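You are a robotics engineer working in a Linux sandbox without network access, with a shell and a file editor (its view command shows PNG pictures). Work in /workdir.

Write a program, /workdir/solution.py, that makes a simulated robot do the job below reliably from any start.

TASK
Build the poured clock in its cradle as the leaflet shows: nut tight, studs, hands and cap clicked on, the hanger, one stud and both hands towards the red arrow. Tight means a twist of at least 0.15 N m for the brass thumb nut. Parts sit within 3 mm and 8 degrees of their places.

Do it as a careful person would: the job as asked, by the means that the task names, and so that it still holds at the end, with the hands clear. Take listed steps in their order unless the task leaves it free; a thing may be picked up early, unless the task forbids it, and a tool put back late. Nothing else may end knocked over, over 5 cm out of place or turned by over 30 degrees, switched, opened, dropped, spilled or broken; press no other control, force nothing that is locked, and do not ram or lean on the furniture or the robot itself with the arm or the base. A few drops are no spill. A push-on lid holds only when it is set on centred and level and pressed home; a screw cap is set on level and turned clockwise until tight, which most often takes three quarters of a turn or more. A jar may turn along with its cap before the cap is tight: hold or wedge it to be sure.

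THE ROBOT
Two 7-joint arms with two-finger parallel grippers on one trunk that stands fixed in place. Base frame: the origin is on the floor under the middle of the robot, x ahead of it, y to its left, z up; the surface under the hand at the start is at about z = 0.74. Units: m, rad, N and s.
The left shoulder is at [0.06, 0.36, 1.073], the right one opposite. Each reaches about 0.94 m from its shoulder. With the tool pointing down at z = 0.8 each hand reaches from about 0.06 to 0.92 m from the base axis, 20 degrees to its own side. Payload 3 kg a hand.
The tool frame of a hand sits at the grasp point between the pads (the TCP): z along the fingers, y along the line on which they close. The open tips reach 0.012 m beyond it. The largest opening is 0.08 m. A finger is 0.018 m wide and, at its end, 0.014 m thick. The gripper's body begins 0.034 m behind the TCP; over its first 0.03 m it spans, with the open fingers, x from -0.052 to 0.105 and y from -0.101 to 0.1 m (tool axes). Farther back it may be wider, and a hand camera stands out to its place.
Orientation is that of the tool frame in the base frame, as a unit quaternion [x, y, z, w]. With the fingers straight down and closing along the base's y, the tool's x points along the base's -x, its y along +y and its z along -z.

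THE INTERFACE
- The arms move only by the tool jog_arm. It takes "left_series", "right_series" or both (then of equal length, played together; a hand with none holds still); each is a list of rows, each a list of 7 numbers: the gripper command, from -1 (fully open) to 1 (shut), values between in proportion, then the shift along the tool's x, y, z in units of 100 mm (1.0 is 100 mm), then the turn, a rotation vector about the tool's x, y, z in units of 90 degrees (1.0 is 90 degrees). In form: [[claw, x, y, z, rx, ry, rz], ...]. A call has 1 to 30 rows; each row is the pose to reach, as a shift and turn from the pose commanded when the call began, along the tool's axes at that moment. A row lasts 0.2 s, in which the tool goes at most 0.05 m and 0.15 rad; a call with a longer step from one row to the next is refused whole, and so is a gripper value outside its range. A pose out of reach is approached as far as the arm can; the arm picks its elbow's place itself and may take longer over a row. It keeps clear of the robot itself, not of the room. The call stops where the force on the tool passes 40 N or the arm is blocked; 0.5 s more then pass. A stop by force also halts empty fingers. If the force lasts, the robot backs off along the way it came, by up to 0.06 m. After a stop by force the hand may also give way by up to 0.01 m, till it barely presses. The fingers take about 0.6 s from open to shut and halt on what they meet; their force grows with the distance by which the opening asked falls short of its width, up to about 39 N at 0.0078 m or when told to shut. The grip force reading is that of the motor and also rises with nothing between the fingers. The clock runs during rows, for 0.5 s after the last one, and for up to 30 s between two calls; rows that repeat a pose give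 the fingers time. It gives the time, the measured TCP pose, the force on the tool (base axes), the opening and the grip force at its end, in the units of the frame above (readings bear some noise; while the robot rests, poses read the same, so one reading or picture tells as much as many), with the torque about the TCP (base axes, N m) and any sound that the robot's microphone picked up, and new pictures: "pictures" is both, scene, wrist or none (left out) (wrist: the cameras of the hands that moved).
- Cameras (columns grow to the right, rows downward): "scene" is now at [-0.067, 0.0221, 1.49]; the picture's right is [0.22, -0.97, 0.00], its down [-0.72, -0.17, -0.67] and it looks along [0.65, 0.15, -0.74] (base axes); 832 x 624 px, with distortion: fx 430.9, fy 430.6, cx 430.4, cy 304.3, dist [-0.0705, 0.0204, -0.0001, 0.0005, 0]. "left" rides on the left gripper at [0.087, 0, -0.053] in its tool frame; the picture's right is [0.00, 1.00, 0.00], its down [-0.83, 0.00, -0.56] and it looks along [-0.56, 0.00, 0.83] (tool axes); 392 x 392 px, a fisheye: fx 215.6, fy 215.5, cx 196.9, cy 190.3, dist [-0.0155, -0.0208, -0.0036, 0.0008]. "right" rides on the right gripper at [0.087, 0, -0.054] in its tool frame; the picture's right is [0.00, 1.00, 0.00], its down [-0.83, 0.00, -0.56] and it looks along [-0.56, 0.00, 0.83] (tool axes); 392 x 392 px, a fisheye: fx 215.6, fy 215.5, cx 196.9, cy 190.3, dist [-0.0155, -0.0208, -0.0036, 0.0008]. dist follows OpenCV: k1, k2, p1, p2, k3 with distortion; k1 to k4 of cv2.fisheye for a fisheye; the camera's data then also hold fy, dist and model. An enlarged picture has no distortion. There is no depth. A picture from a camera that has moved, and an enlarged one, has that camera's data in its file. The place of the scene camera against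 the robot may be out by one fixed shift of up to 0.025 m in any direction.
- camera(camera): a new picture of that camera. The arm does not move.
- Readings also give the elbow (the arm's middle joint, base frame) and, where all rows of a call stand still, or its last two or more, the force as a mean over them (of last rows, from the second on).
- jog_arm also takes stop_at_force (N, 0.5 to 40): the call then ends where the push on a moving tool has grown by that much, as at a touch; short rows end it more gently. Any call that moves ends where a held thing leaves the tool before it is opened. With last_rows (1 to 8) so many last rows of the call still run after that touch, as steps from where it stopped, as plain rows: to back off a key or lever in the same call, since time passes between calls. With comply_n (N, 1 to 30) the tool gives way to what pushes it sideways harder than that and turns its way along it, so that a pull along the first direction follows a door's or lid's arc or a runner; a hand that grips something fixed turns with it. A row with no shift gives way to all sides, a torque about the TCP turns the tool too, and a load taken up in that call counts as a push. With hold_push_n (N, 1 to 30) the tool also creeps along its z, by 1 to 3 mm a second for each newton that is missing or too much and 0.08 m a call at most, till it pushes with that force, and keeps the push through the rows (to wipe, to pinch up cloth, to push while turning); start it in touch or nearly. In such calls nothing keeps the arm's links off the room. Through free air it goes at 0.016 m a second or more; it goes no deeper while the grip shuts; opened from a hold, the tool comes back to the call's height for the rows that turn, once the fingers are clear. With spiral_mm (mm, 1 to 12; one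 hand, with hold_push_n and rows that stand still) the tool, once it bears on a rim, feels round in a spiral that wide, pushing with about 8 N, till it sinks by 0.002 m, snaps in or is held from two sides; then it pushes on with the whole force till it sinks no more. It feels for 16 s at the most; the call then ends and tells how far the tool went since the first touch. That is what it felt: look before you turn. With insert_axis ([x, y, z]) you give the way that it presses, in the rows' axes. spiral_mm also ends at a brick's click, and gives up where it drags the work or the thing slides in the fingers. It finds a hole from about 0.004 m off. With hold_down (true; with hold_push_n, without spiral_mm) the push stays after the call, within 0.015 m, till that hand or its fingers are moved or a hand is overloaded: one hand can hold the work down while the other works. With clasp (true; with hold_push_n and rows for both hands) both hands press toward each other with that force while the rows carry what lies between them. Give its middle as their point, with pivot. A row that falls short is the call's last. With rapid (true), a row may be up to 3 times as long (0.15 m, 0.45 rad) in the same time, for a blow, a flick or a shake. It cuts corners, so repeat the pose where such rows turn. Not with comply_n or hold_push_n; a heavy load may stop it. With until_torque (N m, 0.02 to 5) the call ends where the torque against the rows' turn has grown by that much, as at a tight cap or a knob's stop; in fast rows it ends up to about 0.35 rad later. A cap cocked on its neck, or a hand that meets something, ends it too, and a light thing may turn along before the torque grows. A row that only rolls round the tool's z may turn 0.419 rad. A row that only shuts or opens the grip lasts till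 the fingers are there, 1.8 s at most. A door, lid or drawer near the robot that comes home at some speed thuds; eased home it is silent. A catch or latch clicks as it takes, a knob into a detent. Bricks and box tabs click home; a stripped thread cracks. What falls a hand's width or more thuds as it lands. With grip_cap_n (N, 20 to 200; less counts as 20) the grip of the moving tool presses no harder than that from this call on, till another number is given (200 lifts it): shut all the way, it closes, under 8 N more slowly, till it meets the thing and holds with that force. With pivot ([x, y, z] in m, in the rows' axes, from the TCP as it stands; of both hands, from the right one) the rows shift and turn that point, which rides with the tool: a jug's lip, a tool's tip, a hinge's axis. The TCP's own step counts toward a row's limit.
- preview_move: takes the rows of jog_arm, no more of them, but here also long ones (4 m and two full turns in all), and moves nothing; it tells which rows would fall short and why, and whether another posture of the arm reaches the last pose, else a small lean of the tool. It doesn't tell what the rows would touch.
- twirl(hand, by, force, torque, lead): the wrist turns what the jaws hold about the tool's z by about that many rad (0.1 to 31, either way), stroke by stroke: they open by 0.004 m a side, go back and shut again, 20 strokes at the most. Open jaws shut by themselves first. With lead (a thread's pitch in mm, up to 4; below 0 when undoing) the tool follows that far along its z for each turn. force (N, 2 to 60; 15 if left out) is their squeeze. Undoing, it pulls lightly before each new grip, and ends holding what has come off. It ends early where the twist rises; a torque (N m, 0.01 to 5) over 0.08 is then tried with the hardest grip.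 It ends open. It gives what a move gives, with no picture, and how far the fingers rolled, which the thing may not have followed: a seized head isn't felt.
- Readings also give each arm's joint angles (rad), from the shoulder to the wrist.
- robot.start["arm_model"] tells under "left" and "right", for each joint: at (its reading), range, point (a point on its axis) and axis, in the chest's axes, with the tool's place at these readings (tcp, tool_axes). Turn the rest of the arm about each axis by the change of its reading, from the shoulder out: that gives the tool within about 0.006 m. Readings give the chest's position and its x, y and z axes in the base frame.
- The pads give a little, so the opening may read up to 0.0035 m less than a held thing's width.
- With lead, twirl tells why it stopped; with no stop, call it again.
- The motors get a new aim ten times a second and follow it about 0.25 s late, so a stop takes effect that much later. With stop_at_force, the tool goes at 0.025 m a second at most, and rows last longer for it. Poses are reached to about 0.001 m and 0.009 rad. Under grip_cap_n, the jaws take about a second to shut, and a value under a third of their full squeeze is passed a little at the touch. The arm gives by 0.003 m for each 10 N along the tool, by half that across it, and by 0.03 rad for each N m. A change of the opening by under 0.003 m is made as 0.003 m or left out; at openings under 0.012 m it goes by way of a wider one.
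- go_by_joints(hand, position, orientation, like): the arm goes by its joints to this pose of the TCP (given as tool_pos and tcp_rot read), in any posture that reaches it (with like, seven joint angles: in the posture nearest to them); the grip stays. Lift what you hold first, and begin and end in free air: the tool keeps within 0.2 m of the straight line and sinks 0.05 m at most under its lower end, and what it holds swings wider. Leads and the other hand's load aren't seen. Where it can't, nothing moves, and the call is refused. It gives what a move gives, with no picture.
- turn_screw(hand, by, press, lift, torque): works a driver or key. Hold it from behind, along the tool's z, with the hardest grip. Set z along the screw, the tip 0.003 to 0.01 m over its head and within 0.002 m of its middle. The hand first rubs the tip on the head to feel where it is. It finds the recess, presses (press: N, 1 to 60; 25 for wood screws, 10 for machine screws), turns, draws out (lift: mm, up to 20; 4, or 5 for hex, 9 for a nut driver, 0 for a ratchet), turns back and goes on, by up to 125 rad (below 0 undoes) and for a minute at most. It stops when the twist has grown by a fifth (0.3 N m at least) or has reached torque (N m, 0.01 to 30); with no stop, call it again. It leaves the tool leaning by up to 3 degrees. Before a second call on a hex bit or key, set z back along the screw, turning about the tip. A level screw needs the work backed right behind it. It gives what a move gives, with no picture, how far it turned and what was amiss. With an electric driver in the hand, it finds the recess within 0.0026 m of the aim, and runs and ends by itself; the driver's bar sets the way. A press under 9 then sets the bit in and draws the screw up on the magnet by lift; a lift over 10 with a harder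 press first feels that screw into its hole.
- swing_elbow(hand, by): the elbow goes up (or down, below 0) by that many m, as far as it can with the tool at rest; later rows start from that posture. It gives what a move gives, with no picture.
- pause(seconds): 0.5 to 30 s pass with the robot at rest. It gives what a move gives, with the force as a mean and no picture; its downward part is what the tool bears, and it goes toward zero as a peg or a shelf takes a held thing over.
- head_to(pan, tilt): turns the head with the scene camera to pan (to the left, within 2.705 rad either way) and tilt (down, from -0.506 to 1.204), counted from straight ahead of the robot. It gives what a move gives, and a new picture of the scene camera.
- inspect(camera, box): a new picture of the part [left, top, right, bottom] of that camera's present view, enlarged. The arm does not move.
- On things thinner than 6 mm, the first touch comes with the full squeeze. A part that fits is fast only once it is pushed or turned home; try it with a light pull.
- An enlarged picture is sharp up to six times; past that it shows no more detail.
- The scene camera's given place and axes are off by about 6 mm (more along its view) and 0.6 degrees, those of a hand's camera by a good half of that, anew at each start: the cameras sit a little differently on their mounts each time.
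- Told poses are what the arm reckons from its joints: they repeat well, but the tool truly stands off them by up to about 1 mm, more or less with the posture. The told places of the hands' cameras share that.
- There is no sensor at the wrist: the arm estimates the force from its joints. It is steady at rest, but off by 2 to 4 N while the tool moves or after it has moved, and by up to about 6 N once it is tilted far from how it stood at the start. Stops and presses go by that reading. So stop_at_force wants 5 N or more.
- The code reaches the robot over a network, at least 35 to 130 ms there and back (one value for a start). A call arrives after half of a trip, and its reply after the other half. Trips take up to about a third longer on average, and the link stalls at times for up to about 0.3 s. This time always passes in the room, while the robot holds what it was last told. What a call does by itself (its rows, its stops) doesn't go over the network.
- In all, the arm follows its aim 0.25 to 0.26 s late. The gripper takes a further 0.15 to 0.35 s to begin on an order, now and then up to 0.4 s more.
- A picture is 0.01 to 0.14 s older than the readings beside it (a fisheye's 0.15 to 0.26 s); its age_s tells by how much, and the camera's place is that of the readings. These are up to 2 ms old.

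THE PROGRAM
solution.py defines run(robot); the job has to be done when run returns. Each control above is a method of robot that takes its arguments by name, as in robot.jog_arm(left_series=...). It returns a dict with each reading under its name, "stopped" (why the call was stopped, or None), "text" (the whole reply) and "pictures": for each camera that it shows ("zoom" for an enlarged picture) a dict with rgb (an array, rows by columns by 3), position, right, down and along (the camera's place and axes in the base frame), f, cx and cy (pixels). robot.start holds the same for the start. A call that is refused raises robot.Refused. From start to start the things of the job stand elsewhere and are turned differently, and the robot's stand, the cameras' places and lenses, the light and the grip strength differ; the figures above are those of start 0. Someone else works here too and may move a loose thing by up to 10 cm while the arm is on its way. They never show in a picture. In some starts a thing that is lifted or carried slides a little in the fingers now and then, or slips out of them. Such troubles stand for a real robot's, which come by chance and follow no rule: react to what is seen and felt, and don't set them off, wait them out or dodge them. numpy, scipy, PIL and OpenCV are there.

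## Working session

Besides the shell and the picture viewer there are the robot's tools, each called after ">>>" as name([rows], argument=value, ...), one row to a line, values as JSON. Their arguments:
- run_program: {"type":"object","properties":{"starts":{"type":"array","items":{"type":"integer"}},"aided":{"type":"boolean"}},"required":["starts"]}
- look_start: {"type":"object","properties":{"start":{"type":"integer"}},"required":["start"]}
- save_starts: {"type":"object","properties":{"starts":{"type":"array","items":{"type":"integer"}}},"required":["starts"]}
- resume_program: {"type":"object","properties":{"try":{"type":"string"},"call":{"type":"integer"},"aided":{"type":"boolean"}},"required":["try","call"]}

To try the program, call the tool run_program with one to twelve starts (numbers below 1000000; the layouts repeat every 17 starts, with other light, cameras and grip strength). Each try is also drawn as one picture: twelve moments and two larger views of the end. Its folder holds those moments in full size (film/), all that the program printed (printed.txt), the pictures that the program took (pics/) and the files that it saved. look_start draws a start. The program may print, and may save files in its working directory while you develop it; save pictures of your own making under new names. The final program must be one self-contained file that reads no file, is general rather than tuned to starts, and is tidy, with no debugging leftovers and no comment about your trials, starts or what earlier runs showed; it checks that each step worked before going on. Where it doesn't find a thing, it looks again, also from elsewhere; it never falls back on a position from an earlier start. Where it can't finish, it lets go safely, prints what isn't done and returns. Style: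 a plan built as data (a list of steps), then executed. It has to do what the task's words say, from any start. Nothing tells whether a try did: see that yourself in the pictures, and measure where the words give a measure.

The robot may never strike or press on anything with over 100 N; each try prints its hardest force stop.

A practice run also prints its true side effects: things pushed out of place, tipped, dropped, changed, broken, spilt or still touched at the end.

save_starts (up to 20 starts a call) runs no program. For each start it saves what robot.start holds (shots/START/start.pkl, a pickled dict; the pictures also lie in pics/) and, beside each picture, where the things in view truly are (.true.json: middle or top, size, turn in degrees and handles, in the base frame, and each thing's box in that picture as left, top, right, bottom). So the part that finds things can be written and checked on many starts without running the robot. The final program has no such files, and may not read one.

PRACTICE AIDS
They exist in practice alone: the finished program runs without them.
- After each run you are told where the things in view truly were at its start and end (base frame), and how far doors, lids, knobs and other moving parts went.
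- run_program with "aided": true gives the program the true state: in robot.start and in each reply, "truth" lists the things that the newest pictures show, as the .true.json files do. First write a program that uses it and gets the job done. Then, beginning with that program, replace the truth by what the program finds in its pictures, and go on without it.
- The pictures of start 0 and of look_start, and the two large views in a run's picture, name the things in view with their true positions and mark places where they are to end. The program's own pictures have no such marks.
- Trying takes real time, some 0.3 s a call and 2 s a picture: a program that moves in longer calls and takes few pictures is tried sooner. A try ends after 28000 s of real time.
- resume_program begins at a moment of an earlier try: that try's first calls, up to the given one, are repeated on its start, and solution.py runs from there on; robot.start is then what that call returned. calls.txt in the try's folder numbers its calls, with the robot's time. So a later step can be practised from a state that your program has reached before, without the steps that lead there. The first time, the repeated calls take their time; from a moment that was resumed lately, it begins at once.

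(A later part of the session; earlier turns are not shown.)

View /workdir/runs/002_start0/pics/001_zoom.png

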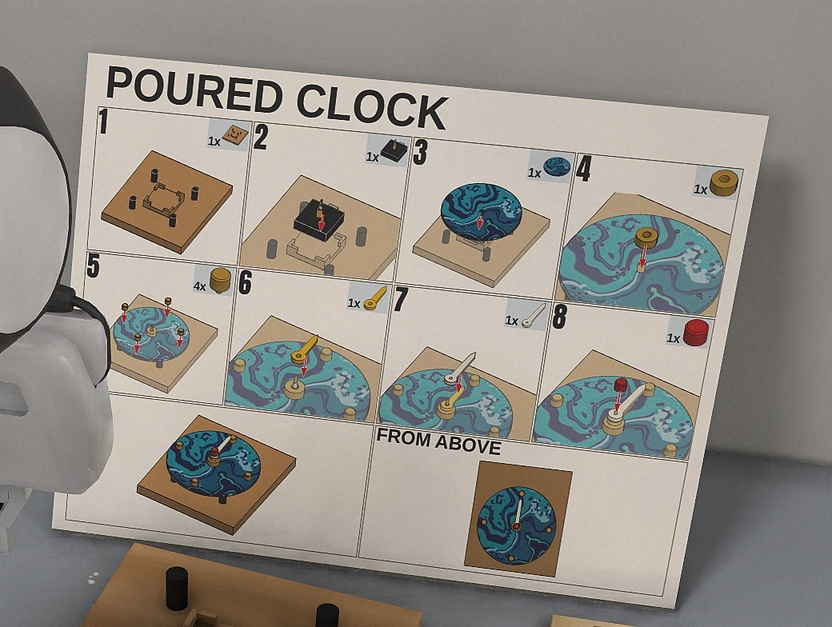

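View /workdir/runs/002_start0/pics/002_zoom.png

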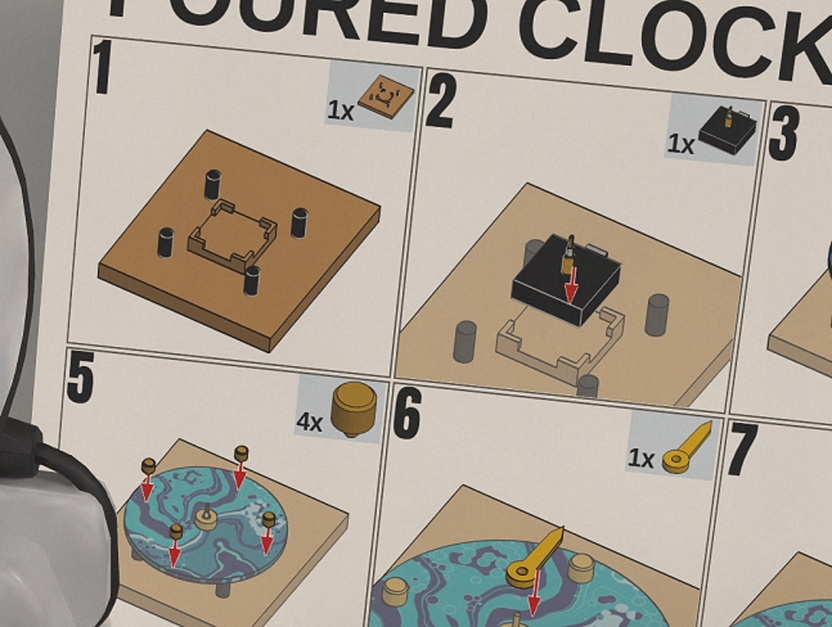

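View /workdir/runs/002_start0/pics/003_zoom.png

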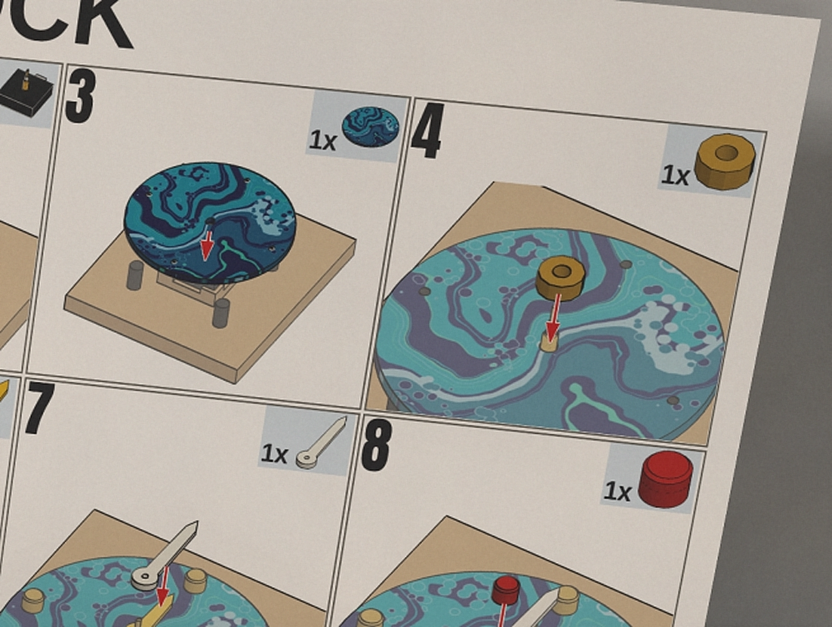

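View /workdir/runs/002_start0/pics/004_zoom.png

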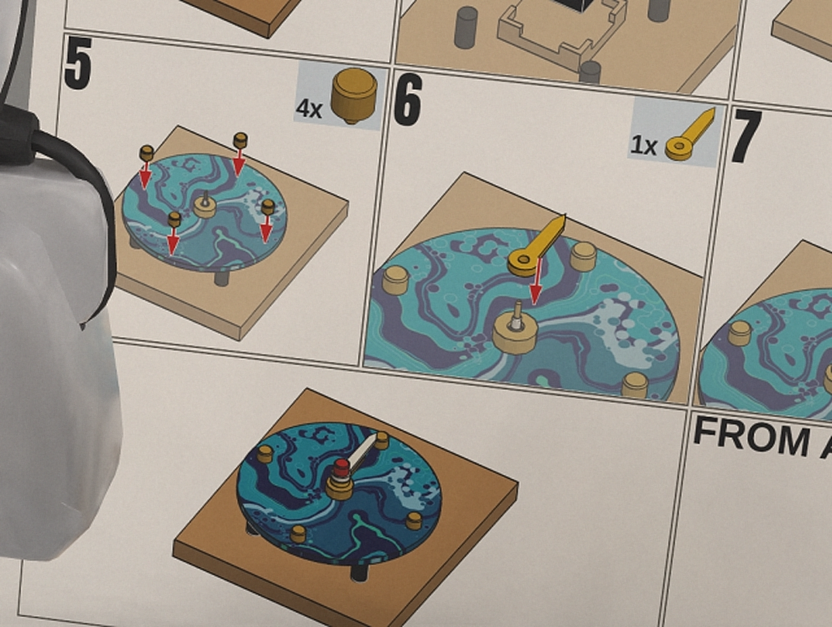

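View /workdir/runs/002_start0/pics/005_zoom.png

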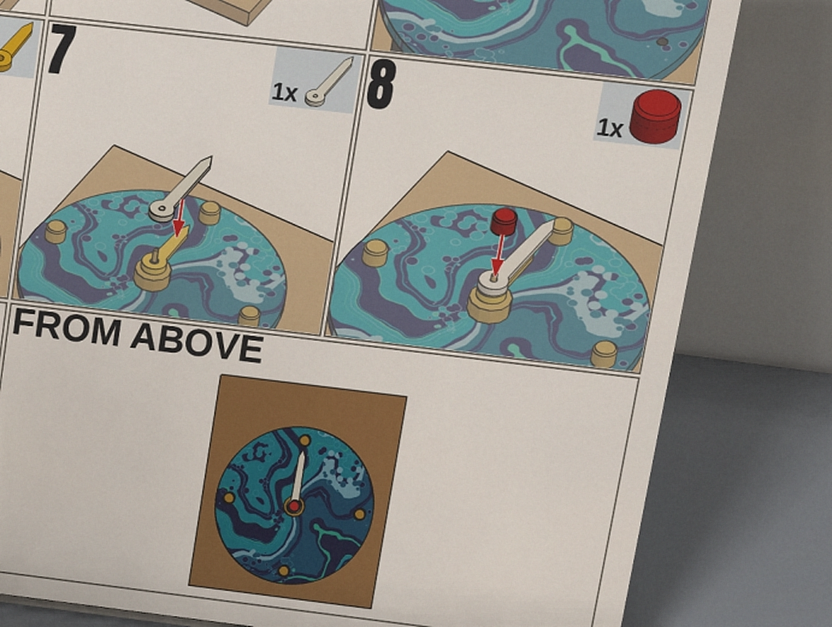

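View /workdir/runs/002_start0/pics/006_zoom.png

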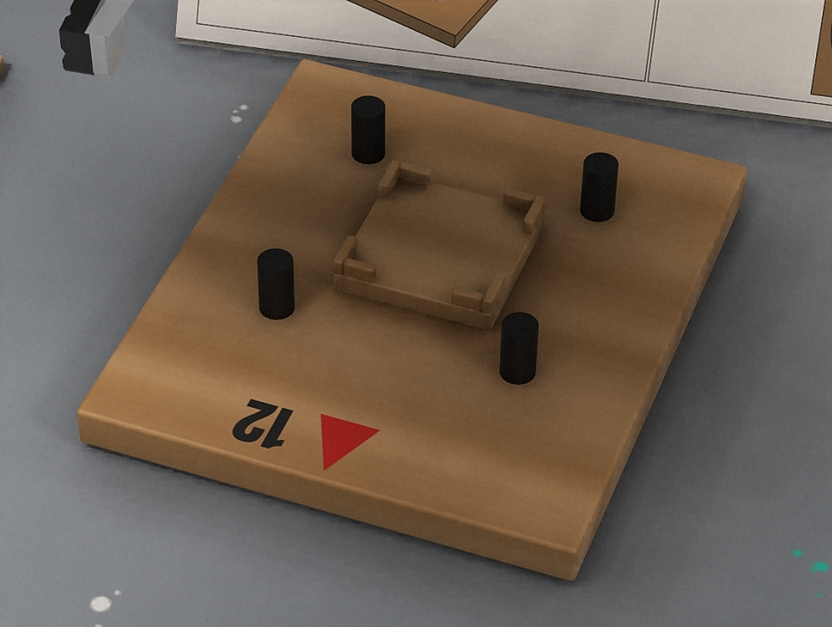

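View /workdir/runs/002_start0/pics/007_zoom.png

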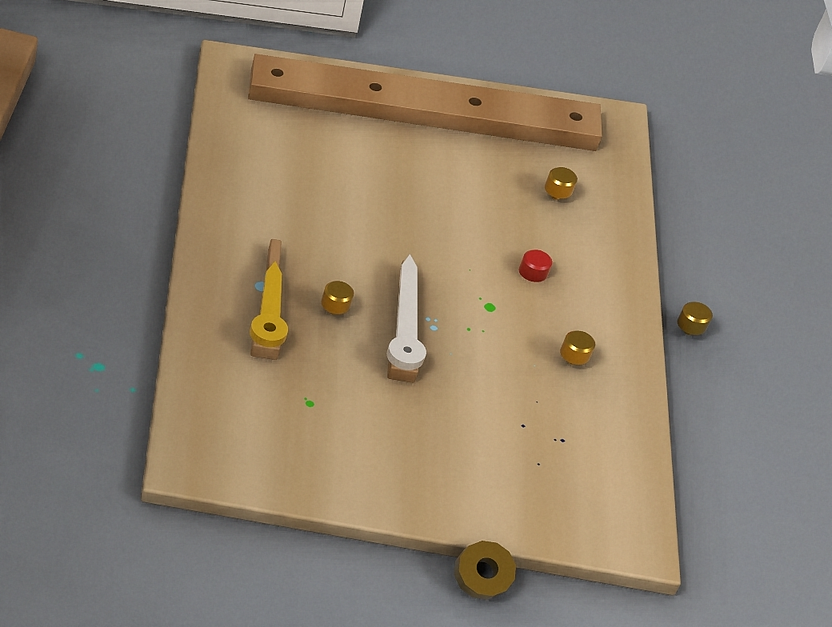

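View /workdir/runs/002_start0/pics/008_zoom.png

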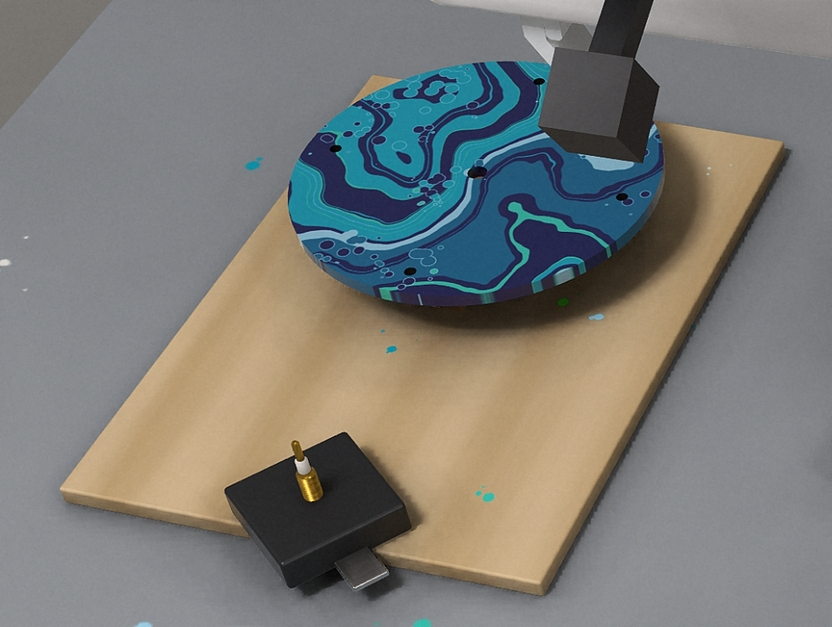

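```bash
cd /workdir; cat > /tmp/t.py <<'EOF'
import json, pickle, numpy as np
from PIL import Image
for s in range(17):
    seen={}
    th=[]
    for c in ('scene','left','right'):
        for t in json.load(open(f'shots/{s}/pics/000_{c}.true.json'))['things']:
            k=(t['name'],tuple(t['centre']))
            if k not in seen: seen[k]=1; th.append(t)
    st=pickle.load(open(f'shots/{s}/start.pkl','rb'))
    print('---',s, st['left_tool_pos'], st['right_tool_pos'], st['chest position'], st['head pan, tilt'], np.round(st['pictures']['scene']['position'],3))
    for t in th: print('  ',t['name'][:22].ljust(22),t['centre'],t['yaw'],t['tilt'],t['foot_top_z'], t['size'] if s<3 else '')
ims=[Image.open(f'shots/{s}/pics/000_scene.png') for s in range(17)]
for k in range(3):
    W=Image.new('RGB',(832*2,624*3))
    for i,im in enumerate(ims[k*6:k*6+6]): W.paste(im,(832*(i%2),624*(i//2)))
    W.save(f'/tmp/m{k}.png')
EOF
python3 /tmp/t.py
```

```text
--- 0 [0.5421, 0.2761, 0.9895] [0.502, -0.2611, 1.0545] [0.0002, 0.0001, 1.073] [0.223, 0.836] [-0.067  0.022  1.49 ]
   clock cradle           [0.697, 0.156, 0.763] 82.0 0 [0.74, 0.786] [0.2, 0.23, 0.046]
   black clock movement   [0.519, 0.473, 0.773] 141.0 0 [0.749, 0.796] [0.056, 0.074, 0.048]
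   poured clock face      [0.715, 0.483, 0.782] -91.0 0 [0.779, 0.785] [0.17, 0.17, 0.006]
   brass thumb nut        [0.518, -0.181, 0.749] -162.0 26 [0.739, 0.759] [0.023, 0.023, 0.009]
   brass hour stud        [0.682, -0.274, 0.747] 53.0 0 [0.74, 0.754] [0.013, 0.013, 0.014]
   brass hour stud        [0.643, -0.219, 0.756] 173.0 0 [0.749, 0.763] [0.013, 0.013, 0.014]
   brass hour stud        [0.749, -0.214, 0.756] 124.0 0 [0.749, 0.763] [0.013, 0.013, 0.014]
   brass hour stud        [0.65, -0.114, 0.756] -118.0 0 [0.749, 0.763] [0.013, 0.013, 0.014]
   short yellow hand      [0.64, -0.085, 0.759] -90.0 0 [0.757, 0.761] [0.016, 0.052, 0.004]
   long white hand        [0.649, -0.145, 0.759] -90.0 0 [0.757, 0.761] [0.016, 0.07, 0.004]
   red centre cap         [0.696, -0.203, 0.753] -131.0 0 [0.749, 0.758] [0.013, 0.013, 0.009]
   clock face board       [0.665, 0.485, 0.759] -91.0 0 [0.74, 0.779] [0.22, 0.3, 0.039]
   clock hand board       [0.678, -0.15, 0.749] -90.0 0 [0.74, 0.759] [0.22, 0.3, 0.019]
--- 1 [0.5069, 0.2575, 1.0402] [0.5106, -0.1727, 1.0029] [0.0, -0.0001, 1.073] [0.152, 0.857] [-0.067  0.015  1.488]
   clock cradle           [0.645, 0.154, 0.763] -64.0 0 [0.74, 0.786] [0.2, 0.23, 0.046]
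   black clock movement   [0.381, 0.334, 0.764] 19.0 0 [0.74, 0.787] [0.056, 0.074, 0.048]
   poured clock face      [0.728, 0.45, 0.782] -90.0 0 [0.779, 0.785] [0.17, 0.17, 0.006]
   brass thumb nut        [0.571, -0.244, 0.753] 12.0 0 [0.749, 0.758] [0.023, 0.023, 0.009]
   brass hour stud        [0.72, -0.219, 0.756] -16.0 0 [0.749, 0.763] [0.013, 0.013, 0.014]
   brass hour stud        [0.697, -0.051, 0.756] 0.0 0 [0.749, 0.763] [0.013, 0.013, 0.014]
   brass hour stud        [0.617, -0.249, 0.756] 145.0 0 [0.749, 0.763] [0.013, 0.013, 0.014]
   brass hour stud        [0.74, -0.298, 0.746] 28.0 90 [0.737, 0.755] [0.013, 0.013, 0.014]
   short yellow hand      [0.634, -0.081, 0.759] -92.0 0 [0.757, 0.761] [0.016, 0.052, 0.004]
   long white hand        [0.641, -0.142, 0.759] -92.0 0 [0.757, 0.761] [0.016, 0.07, 0.004]
   red centre cap         [0.842, -0.233, 0.744] 88.0 0 [0.74, 0.749] [0.013, 0.013, 0.009]
   clock hand board       [0.669, -0.148, 0.749] -92.0 0 [0.74, 0.759] [0.22, 0.3, 0.019]
   clock face board       [0.678, 0.45, 0.759] -90.0 0 [0.74, 0.779] [0.22, 0.3, 0.039]
--- 2 [0.547, 0.1784, 1.054] [0.6432, -0.2675, 1.0225] [0.0, 0.0, 1.0731] [-0.019, 0.785] [-0.061 -0.002  1.495]
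   clock cradle           [0.724, 0.07, 0.763] -105.0 0 [0.74, 0.786] [0.2, 0.23, 0.046]
   black clock movement   [0.605, 0.279, 0.773] 65.0 0 [0.749, 0.796] [0.056, 0.074, 0.048]
   poured clock face      [0.76, 0.345, 0.782] -85.0 0 [0.779, 0.785] [0.17, 0.17, 0.006]
   brass thumb nut        [0.632, -0.375, 0.75] -14.0 31 [0.738, 0.761] [0.023, 0.023, 0.009]
   brass hour stud        [0.741, -0.201, 0.756] 4.0 0 [0.749, 0.763] [0.013, 0.013, 0.014]
   brass hour stud        [0.803, -0.28, 0.756] -124.0 180 [0.749, 0.763] [0.013, 0.013, 0.014]
   brass hour stud        [0.815, -0.148, 0.756] -149.0 0 [0.749, 0.763] [0.013, 0.013, 0.014]
   brass hour stud        [0.874, -0.356, 0.747] -89.0 0 [0.74, 0.754] [0.013, 0.013, 0.014]
   short yellow hand      [0.675, -0.188, 0.759] -86.0 0 [0.757, 0.761] [0.016, 0.052, 0.004]
   long white hand        [0.689, -0.248, 0.759] -86.0 0 [0.757, 0.761] [0.016, 0.07, 0.004]
   red centre cap         [0.806, -0.34, 0.753] -164.0 0 [0.749, 0.758] [0.013, 0.013, 0.009]
   clock hand board       [0.718, -0.25, 0.749] -86.0 0 [0.74, 0.759] [0.22, 0.3, 0.019]
   clock face board       [0.71, 0.341, 0.759] -85.0 0 [0.74, 0.779] [0.22, 0.3, 0.039]
--- 3 [0.6537, 0.2152, 0.9875] [0.4474, -0.2675, 1.0845] [0.0, -0.0, 1.0731] [0.007, 0.836] [-6.40e-02  1.00e-03  1.49e+00]
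   clock cradle           [0.678, 0.0, 0.763] -90.0 0 [0.74, 0.786] 
   black clock movement   [0.503, 0.188, 0.769] 115.0 10 [0.738, 0.8] 
   poured clock face      [0.728, 0.3, 0.782] -90.0 0 [0.779, 0.785] 
   brass thumb nut        [0.567, -0.256, 0.753] 158.0 0 [0.749, 0.758] 
   brass hour stud        [0.761, -0.281, 0.756] -11.0 0 [0.749, 0.763] 
   brass hour stud        [0.815, -0.264, 0.756] -17.0 0 [0.749, 0.763] 
   brass hour stud        [0.695, -0.299, 0.756] 93.0 0 [0.749, 0.763] 
   brass hour stud        [0.683, -0.198, 0.756] -173.0 0 [0.749, 0.763] 
   short yellow hand      [0.633, -0.233, 0.759] -98.0 0 [0.757, 0.761] 
   long white hand        [0.634, -0.294, 0.759] -98.0 0 [0.757, 0.761] 
   red centre cap         [0.735, -0.32, 0.753] -162.0 0 [0.749, 0.758] 
   clock face board       [0.678, 0.3, 0.759] -90.0 0 [0.74, 0.779] 
   clock leaflet          [0.947, 0.016, 0.873] -89.0 0 [0.74, 1.005] 
   clock hand board       [0.662, -0.303, 0.749] -98.0 0 [0.74, 0.759] 
--- 4 [0.6308, 0.1973, 0.9881] [0.4898, -0.2421, 1.0868] [-0.0, -0.0001, 1.0729] [0.068, 0.86] [-0.066  0.007  1.488]
   clock cradle           [0.694, 0.036, 0.763] 104.0 0 [0.74, 0.786] 
   black clock movement   [0.513, 0.298, 0.773] 48.0 0 [0.749, 0.796] 
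   poured clock face      [0.676, 0.331, 0.782] -97.0 0 [0.779, 0.785] 
   brass thumb nut        [0.397, -0.166, 0.744] -25.0 0 [0.74, 0.749] 
   brass hour stud        [0.739, -0.278, 0.756] 111.0 0 [0.749, 0.763] 
   brass hour stud        [0.671, -0.357, 0.756] -138.0 0 [0.749, 0.763] 
   brass hour stud        [0.824, -0.305, 0.756] 127.0 0 [0.749, 0.763] 
   brass hour stud        [0.711, -0.239, 0.756] 102.0 0 [0.749, 0.763] 
   short yellow hand      [0.64, -0.185, 0.759] -90.0 0 [0.757, 0.761] 
   long white hand        [0.649, -0.245, 0.759] -90.0 0 [0.757, 0.761] 
   red centre cap         [0.686, -0.169, 0.753] -86.0 0 [0.749, 0.758] 
   clock face board       [0.627, 0.337, 0.759] -97.0 0 [0.74, 0.779] 
   clock leaflet          [0.947, 0.043, 0.873] -90.0 0 [0.74, 1.005] 
   clock hand board       [0.678, -0.25, 0.749] -90.0 0 [0.74, 0.759] 
--- 5 [0.6665, 0.1421, 1.0856] [0.4987, -0.2584, 1.023] [0.0, 0.0001, 1.0729] [-0.017, 0.805] [-0.062 -0.002  1.493]
   clock cradle           [0.747, 0.002, 0.763] 0.0 0 [0.74, 0.786] 
   black clock movement   [0.568, 0.279, 0.772] -101.0 12 [0.74, 0.804] 
   poured clock face      [0.774, 0.276, 0.782] -89.0 0 [0.779, 0.785] 
   brass thumb nut        [0.564, -0.25, 0.749] 13.0 28 [0.739, 0.76] 
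   brass hour stud        [0.8, -0.332, 0.756] -164.0 0 [0.749, 0.763] 
   brass hour stud        [0.782, -0.253, 0.756] 176.0 0 [0.749, 0.763] 
   brass hour stud        [0.666, -0.212, 0.756] -35.0 0 [0.749, 0.763] 
   brass hour stud        [0.791, -0.406, 0.756] -45.0 0 [0.749, 0.763] 
   short yellow hand      [0.686, -0.243, 0.759] -92.0 0 [0.757, 0.761] 
   long white hand        [0.693, -0.303, 0.759] -92.0 0 [0.757, 0.761] 
   clock hand board       [0.721, -0.309, 0.749] -92.0 0 [0.74, 0.759] 
   clock face board       [0.724, 0.274, 0.759] -89.0 0 [0.74, 0.779] 
   clock leaflet          [0.997, 0.01, 0.873] -90.0 0 [0.74, 1.005] 
--- 6 [0.4818, 0.054, 0.9988] [0.5274, -0.4239, 1.068] [0.0, 0.0, 1.0731] [0.105, 0.869] [-0.067  0.01   1.487]
   clock cradle           [0.686, -0.07, 0.763] 90.0 0 [0.74, 0.786] 
   black clock movement   [0.539, 0.274, 0.773] 166.0 0 [0.749, 0.796] 
   poured clock face      [0.7, 0.333, 0.782] -100.0 0 [0.779, 0.785] 
   brass thumb nut        [0.395, -0.247, 0.744] -66.0 0 [0.74, 0.749] 
   brass hour stud        [0.785, -0.42, 0.747] -42.0 0 [0.74, 0.754] 
   short yellow hand      [0.64, -0.235, 0.759] -90.0 0 [0.757, 0.761] 
   long white hand        [0.649, -0.295, 0.759] -90.0 0 [0.757, 0.761] 
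   clock hand board       [0.678, -0.3, 0.749] -90.0 0 [0.74, 0.759] 
   clock face board       [0.651, 0.342, 0.759] -100.0 0 [0.74, 0.779] 
--- 7 [0.6133, 0.2471, 1.0186] [0.5655, -0.2593, 0.9904] [0.0, -0.0001, 1.0729] [0.024, 0.887] [-0.068  0.002  1.485]
   clock cradle           [0.641, 0.084, 0.763] -114.0 0 [0.74, 0.786] 
   black clock movement   [0.35, 0.275, 0.764] 46.0 0 [0.74, 0.787] 
   poured clock face      [0.728, 0.35, 0.782] -90.0 0 [0.779, 0.785] 
   brass thumb nut        [0.545, -0.333, 0.753] 19.0 0 [0.749, 0.758] 
   brass hour stud        [0.719, -0.198, 0.756] 24.0 0 [0.749, 0.763] 
   brass hour stud        [0.757, -0.333, 0.756] 119.0 0 [0.749, 0.763] 
   brass hour stud        [0.645, -0.149, 0.756] -38.0 0 [0.749, 0.763] 
   brass hour stud        [0.789, -0.35, 0.756] 89.0 0 [0.749, 0.763] 
   short yellow hand      [0.637, -0.178, 0.759] -92.0 0 [0.757, 0.761] 
   long white hand        [0.645, -0.238, 0.759] -92.0 0 [0.757, 0.761] 
   red centre cap         [0.634, -0.287, 0.753] 179.0 0 [0.749, 0.758] 
   clock hand board       [0.673, -0.244, 0.749] -92.0 0 [0.74, 0.759] 
   clock face board       [0.678, 0.35, 0.759] -90.0 0 [0.74, 0.779] 
   clock leaflet          [0.949, 0.057, 0.873] -90.0 0 [0.74, 1.005] 
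--- 8 [0.483, 0.2254, 1.0069] [0.4788, -0.2431, 1.0364] [0.0, -0.0001, 1.0731] [0.148, 0.796] [-0.063  0.015  1.494]
   clock cradle           [0.756, 0.108, 0.763] -14.0 0 [0.74, 0.786] 
   black clock movement   [0.503, 0.332, 0.768] 131.0 8 [0.738, 0.799] 
   poured clock face      [0.745, 0.414, 0.782] -96.0 0 [0.779, 0.785] 
   brass thumb nut        [0.592, -0.136, 0.753] -121.0 0 [0.749, 0.758] 
   brass hour stud        [0.701, -0.089, 0.756] -61.0 0 [0.749, 0.763] 
   brass hour stud        [0.863, -0.103, 0.756] -124.0 0 [0.749, 0.763] 
   brass hour stud        [0.781, -0.284, 0.756] 47.0 0 [0.749, 0.763] 
   short yellow hand      [0.681, -0.124, 0.759] -89.0 0 [0.757, 0.761] 
   long white hand        [0.691, -0.184, 0.759] -89.0 0 [0.757, 0.761] 
   red centre cap         [0.752, -0.148, 0.753] 152.0 0 [0.749, 0.758] 
   clock hand board       [0.72, -0.189, 0.749] -89.0 0 [0.74, 0.759] 
   clock face board       [0.695, 0.42, 0.759] -96.0 0 [0.74, 0.779] 
--- 9 [0.5594, 0.1599, 1.0531] [0.4488, -0.2566, 1.083] [0.0001, -0.0, 1.0728] [0.0, 0.789] [-0.061  0.     1.495]
   clock cradle           [0.697, -0.054, 0.763] 77.0 0 [0.74, 0.786] 
   black clock movement   [0.53, 0.182, 0.773] 7.0 0 [0.749, 0.796] 
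   poured clock face      [0.728, 0.262, 0.782] -89.0 0 [0.779, 0.785] 
   brass thumb nut        [0.527, -0.252, 0.753] -3.0 0 [0.749, 0.758] 
   brass hour stud        [0.692, -0.357, 0.756] -123.0 0 [0.749, 0.763] 
   brass hour stud        [0.738, -0.37, 0.756] 172.0 0 [0.749, 0.763] 
   brass hour stud        [0.684, -0.323, 0.756] 32.0 0 [0.749, 0.763] 
   short yellow hand      [0.627, -0.297, 0.759] -93.0 0 [0.757, 0.761] 
   long white hand        [0.633, -0.357, 0.759] -93.0 0 [0.757, 0.761] 
   red centre cap         [0.745, -0.337, 0.753] -70.0 0 [0.749, 0.758] 
   clock face board       [0.678, 0.261, 0.759] -89.0 0 [0.74, 0.779] 
   clock hand board       [0.661, -0.364, 0.749] -93.0 0 [0.74, 0.759] 
--- 10 [0.5814, 0.3003, 1.0167] [0.5357, -0.2565, 1.0183] [-0.0, 0.0001, 1.0731] [0.182, 0.791] [-0.063  0.018  1.495]
   clock cradle           [0.638, 0.122, 0.763] -5.0 0 [0.74, 0.786] 
   black clock movement   [0.562, 0.411, 0.77] 97.0 11 [0.738, 0.801] 
   poured clock face      [0.781, 0.493, 0.782] -91.0 0 [0.779, 0.785] 
   brass thumb nut        [0.529, -0.141, 0.753] -79.0 0 [0.749, 0.758] 
   brass hour stud        [0.62, -0.19, 0.756] -174.0 0 [0.749, 0.763] 
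   brass hour stud        [0.7, -0.062, 0.756] -64.0 0 [0.749, 0.763] 
   brass hour stud        [0.745, -0.128, 0.756] 147.0 0 [0.749, 0.763] 
   brass hour stud        [0.841, -0.243, 0.747] -142.0 0 [0.74, 0.754] 
   short yellow hand      [0.64, -0.085, 0.759] -90.0 0 [0.757, 0.761] 
   long white hand        [0.649, -0.145, 0.759] -90.0 0 [0.757, 0.761] 
   red centre cap         [0.712, -0.209, 0.753] -26.0 0 [0.749, 0.758] 
   clock hand board       [0.678, -0.15, 0.749] -90.0 0 [0.74, 0.759] 
   clock face board       [0.731, 0.494, 0.759] -91.0 0 [0.74, 0.779] 
   clock leaflet          [0.943, 0.15, 0.873] -90.0 0 [0.74, 1.005] 
--- 11 [0.6494, 0.2469, 1.0692] [0.6002, -0.2802, 1.0244] [0.0, -0.0, 1.073] [0.202, 0.634] [-0.054  0.023  1.512]
   clock cradle           [0.649, 0.102, 0.763] -85.0 0 [0.74, 0.786] 
   black clock movement   [0.545, 0.289, 0.773] -170.0 0 [0.749, 0.796] 
   poured clock face      [0.709, 0.389, 0.782] -84.0 0 [0.779, 0.785] 
   brass thumb nut        [0.524, -0.13, 0.749] 75.0 25 [0.738, 0.76] 
   brass hour stud        [0.71, -0.155, 0.756] 13.0 0 [0.749, 0.763] 
   brass hour stud        [0.822, -0.264, 0.756] -55.0 0 [0.749, 0.763] 
   brass hour stud        [0.679, -0.396, 0.746] -4.0 90 [0.738, 0.754] 
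   brass hour stud        [0.705, -0.298, 0.756] -17.0 0 [0.749, 0.763] 
   short yellow hand      [0.64, -0.185, 0.759] -90.0 0 [0.757, 0.761] 
   long white hand        [0.649, -0.245, 0.759] -90.0 0 [0.757, 0.761] 
   red centre cap         [0.787, -0.351, 0.753] 172.0 0 [0.749, 0.758] 
   clock hand board       [0.678, -0.25, 0.749] -90.0 0 [0.74, 0.759] 
   clock face board       [0.659, 0.384, 0.759] -84.0 0 [0.74, 0.779] 
   clock leaflet          [0.942, 0.06, 0.873] -90.0 0 [0.74, 1.005] 
--- 12 [0.5117, 0.1483, 1.0454] [0.5634, -0.406, 1.0143] [0.0001, -0.0, 1.073] [-0.012, 0.803] [-6.200e-02 -1.000e-03  1.494e+00]
   clock cradle           [0.728, 0.0, 0.763] -90.0 0 [0.74, 0.786] 
   black clock movement   [0.472, 0.232, 0.768] 122.0 8 [0.738, 0.798] 
   poured clock face      [0.727, 0.294, 0.782] -102.0 0 [0.779, 0.785] 
   brass thumb nut        [0.548, -0.191, 0.744] -34.0 0 [0.74, 0.749] 
   short yellow hand      [0.69, -0.235, 0.759] -90.0 0 [0.757, 0.761] 
   long white hand        [0.699, -0.295, 0.759] -90.0 0 [0.757, 0.761] 
   clock hand board       [0.728, -0.3, 0.749] -90.0 0 [0.74, 0.759] 
   clock face board       [0.679, 0.304, 0.759] -102.0 0 [0.74, 0.779] 
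--- 13 [0.6438, 0.227, 1.0269] [0.4544, -0.277, 1.0142] [-0.0, 0.0001, 1.0729] [0.042, 0.798] [-0.062  0.004  1.494]
   clock cradle           [0.693, 0.08, 0.763] -154.0 0 [0.74, 0.786] 
   black clock movement   [0.523, 0.412, 0.773] 82.0 0 [0.749, 0.796] 
   poured clock face      [0.709, 0.368, 0.782] -97.0 0 [0.779, 0.785] 
   brass thumb nut        [0.514, -0.317, 0.744] -164.0 0 [0.74, 0.749] 
   brass hour stud        [0.767, -0.166, 0.756] 10.0 0 [0.749, 0.763] 
   brass hour stud        [0.719, -0.337, 0.756] 12.0 0 [0.749, 0.763] 
   brass hour stud        [0.691, -0.216, 0.756] -100.0 0 [0.749, 0.763] 
   brass hour stud        [0.682, -0.279, 0.756] -177.0 0 [0.749, 0.763] 
   short yellow hand      [0.64, -0.185, 0.759] -90.0 0 [0.757, 0.761] 
   long white hand        [0.649, -0.245, 0.759] -90.0 0 [0.757, 0.761] 
   clock face board       [0.66, 0.374, 0.759] -97.0 0 [0.74, 0.779] 
   clock hand board       [0.678, -0.25, 0.749] -90.0 0 [0.74, 0.759] 
   clock leaflet          [0.943, 0.05, 0.873] -90.0 0 [0.74, 1.005] 
--- 14 [0.5375, 0.1306, 1.0832] [0.493, -0.353, 0.9933] [-0.0, -0.0001, 1.073] [-0.03, 0.805] [-0.062 -0.003  1.493]
   clock cradle           [0.727, -0.038, 0.763] 79.0 0 [0.74, 0.786] 
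   black clock movement   [0.56, 0.28, 0.773] 158.0 0 [0.749, 0.796] 
   poured clock face      [0.734, 0.273, 0.782] -78.0 0 [0.779, 0.785] 
   brass thumb nut        [0.448, -0.242, 0.744] -168.0 0 [0.74, 0.749] 
   brass hour stud        [0.788, -0.258, 0.756] -174.0 0 [0.749, 0.763] 
   brass hour stud        [0.687, -0.333, 0.756] -61.0 0 [0.749, 0.763] 
   brass hour stud        [0.819, -0.318, 0.756] 61.0 0 [0.749, 0.763] 
   short yellow hand      [0.69, -0.235, 0.759] -90.0 0 [0.757, 0.761] 
   long white hand        [0.699, -0.295, 0.759] -90.0 0 [0.757, 0.761] 
   clock hand board       [0.728, -0.3, 0.749] -90.0 0 [0.74, 0.759] 
   clock face board       [0.685, 0.263, 0.759] -78.0 0 [0.74, 0.779] 
--- 15 [0.5353, 0.0908, 1.034] [0.4359, -0.3446, 1.0945] [0.0001, -0.0001, 1.0729] [-0.068, 0.764] [-0.06  -0.007  1.497]
   clock cradle           [0.741, -0.081, 0.763] 160.0 0 [0.74, 0.786] 
   black clock movement   [0.621, 0.129, 0.773] -173.0 0 [0.749, 0.796] 
   poured clock face      [0.766, 0.26, 0.782] -82.0 0 [0.779, 0.785] 
   brass thumb nut        [0.684, -0.314, 0.753] -167.0 0 [0.749, 0.758] 
   brass hour stud        [0.813, -0.486, 0.747] -30.0 180 [0.74, 0.754] 
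   brass hour stud        [0.867, -0.398, 0.756] 32.0 0 [0.749, 0.763] 
   brass hour stud        [0.759, -0.397, 0.756] -141.0 0 [0.749, 0.763] 
   brass hour stud        [0.794, -0.426, 0.756] -117.0 0 [0.749, 0.763] 
   short yellow hand      [0.74, -0.285, 0.759] -90.0 0 [0.757, 0.761] 
   long white hand        [0.749, -0.345, 0.759] -90.0 0 [0.757, 0.761] 
   red centre cap         [0.805, -0.302, 0.753] -47.0 0 [0.749, 0.758] 
   clock face board       [0.716, 0.254, 0.759] -82.0 0 [0.74, 0.779] 
--- 16 [0.5437, 0.2735, 1.0002] [0.6473, -0.2373, 0.9853] [0.0002, -0.0001, 1.0731] [0.208, 0.805] [-0.064  0.021  1.493]
   clock cradle           [0.639, 0.116, 0.763] 103.0 0 [0.74, 0.786] 
   black clock movement   [0.529, 0.363, 0.773] 109.0 0 [0.749, 0.796] 
   poured clock face      [0.698, 0.428, 0.782] -94.0 0 [0.779, 0.785] 
   brass thumb nut        [0.546, -0.061, 0.753] -43.0 0 [0.749, 0.758] 
   brass hour stud        [0.647, -0.171, 0.756] -105.0 0 [0.749, 0.763] 
   brass hour stud        [0.682, -0.248, 0.756] -118.0 0 [0.749, 0.763] 
   brass hour stud        [0.694, -0.038, 0.756] 65.0 0 [0.749, 0.763] 
   brass hour stud        [0.723, -0.246, 0.756] 151.0 0 [0.749, 0.763] 
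   short yellow hand      [0.623, -0.08, 0.759] -87.0 0 [0.757, 0.761] 
   long white hand        [0.635, -0.139, 0.759] -87.0 0 [0.757, 0.761] 
   red centre cap         [0.75, -0.148, 0.753] -75.0 0 [0.749, 0.758] 
   clock hand board       [0.664, -0.143, 0.749] -87.0 0 [0.74, 0.759] 
   clock face board       [0.648, 0.431, 0.759] -94.0 0 [0.74, 0.779] 
   clock leaflet          [0.938, 0.152, 0.873] -92.0 0 [0.74, 1.005] 
```

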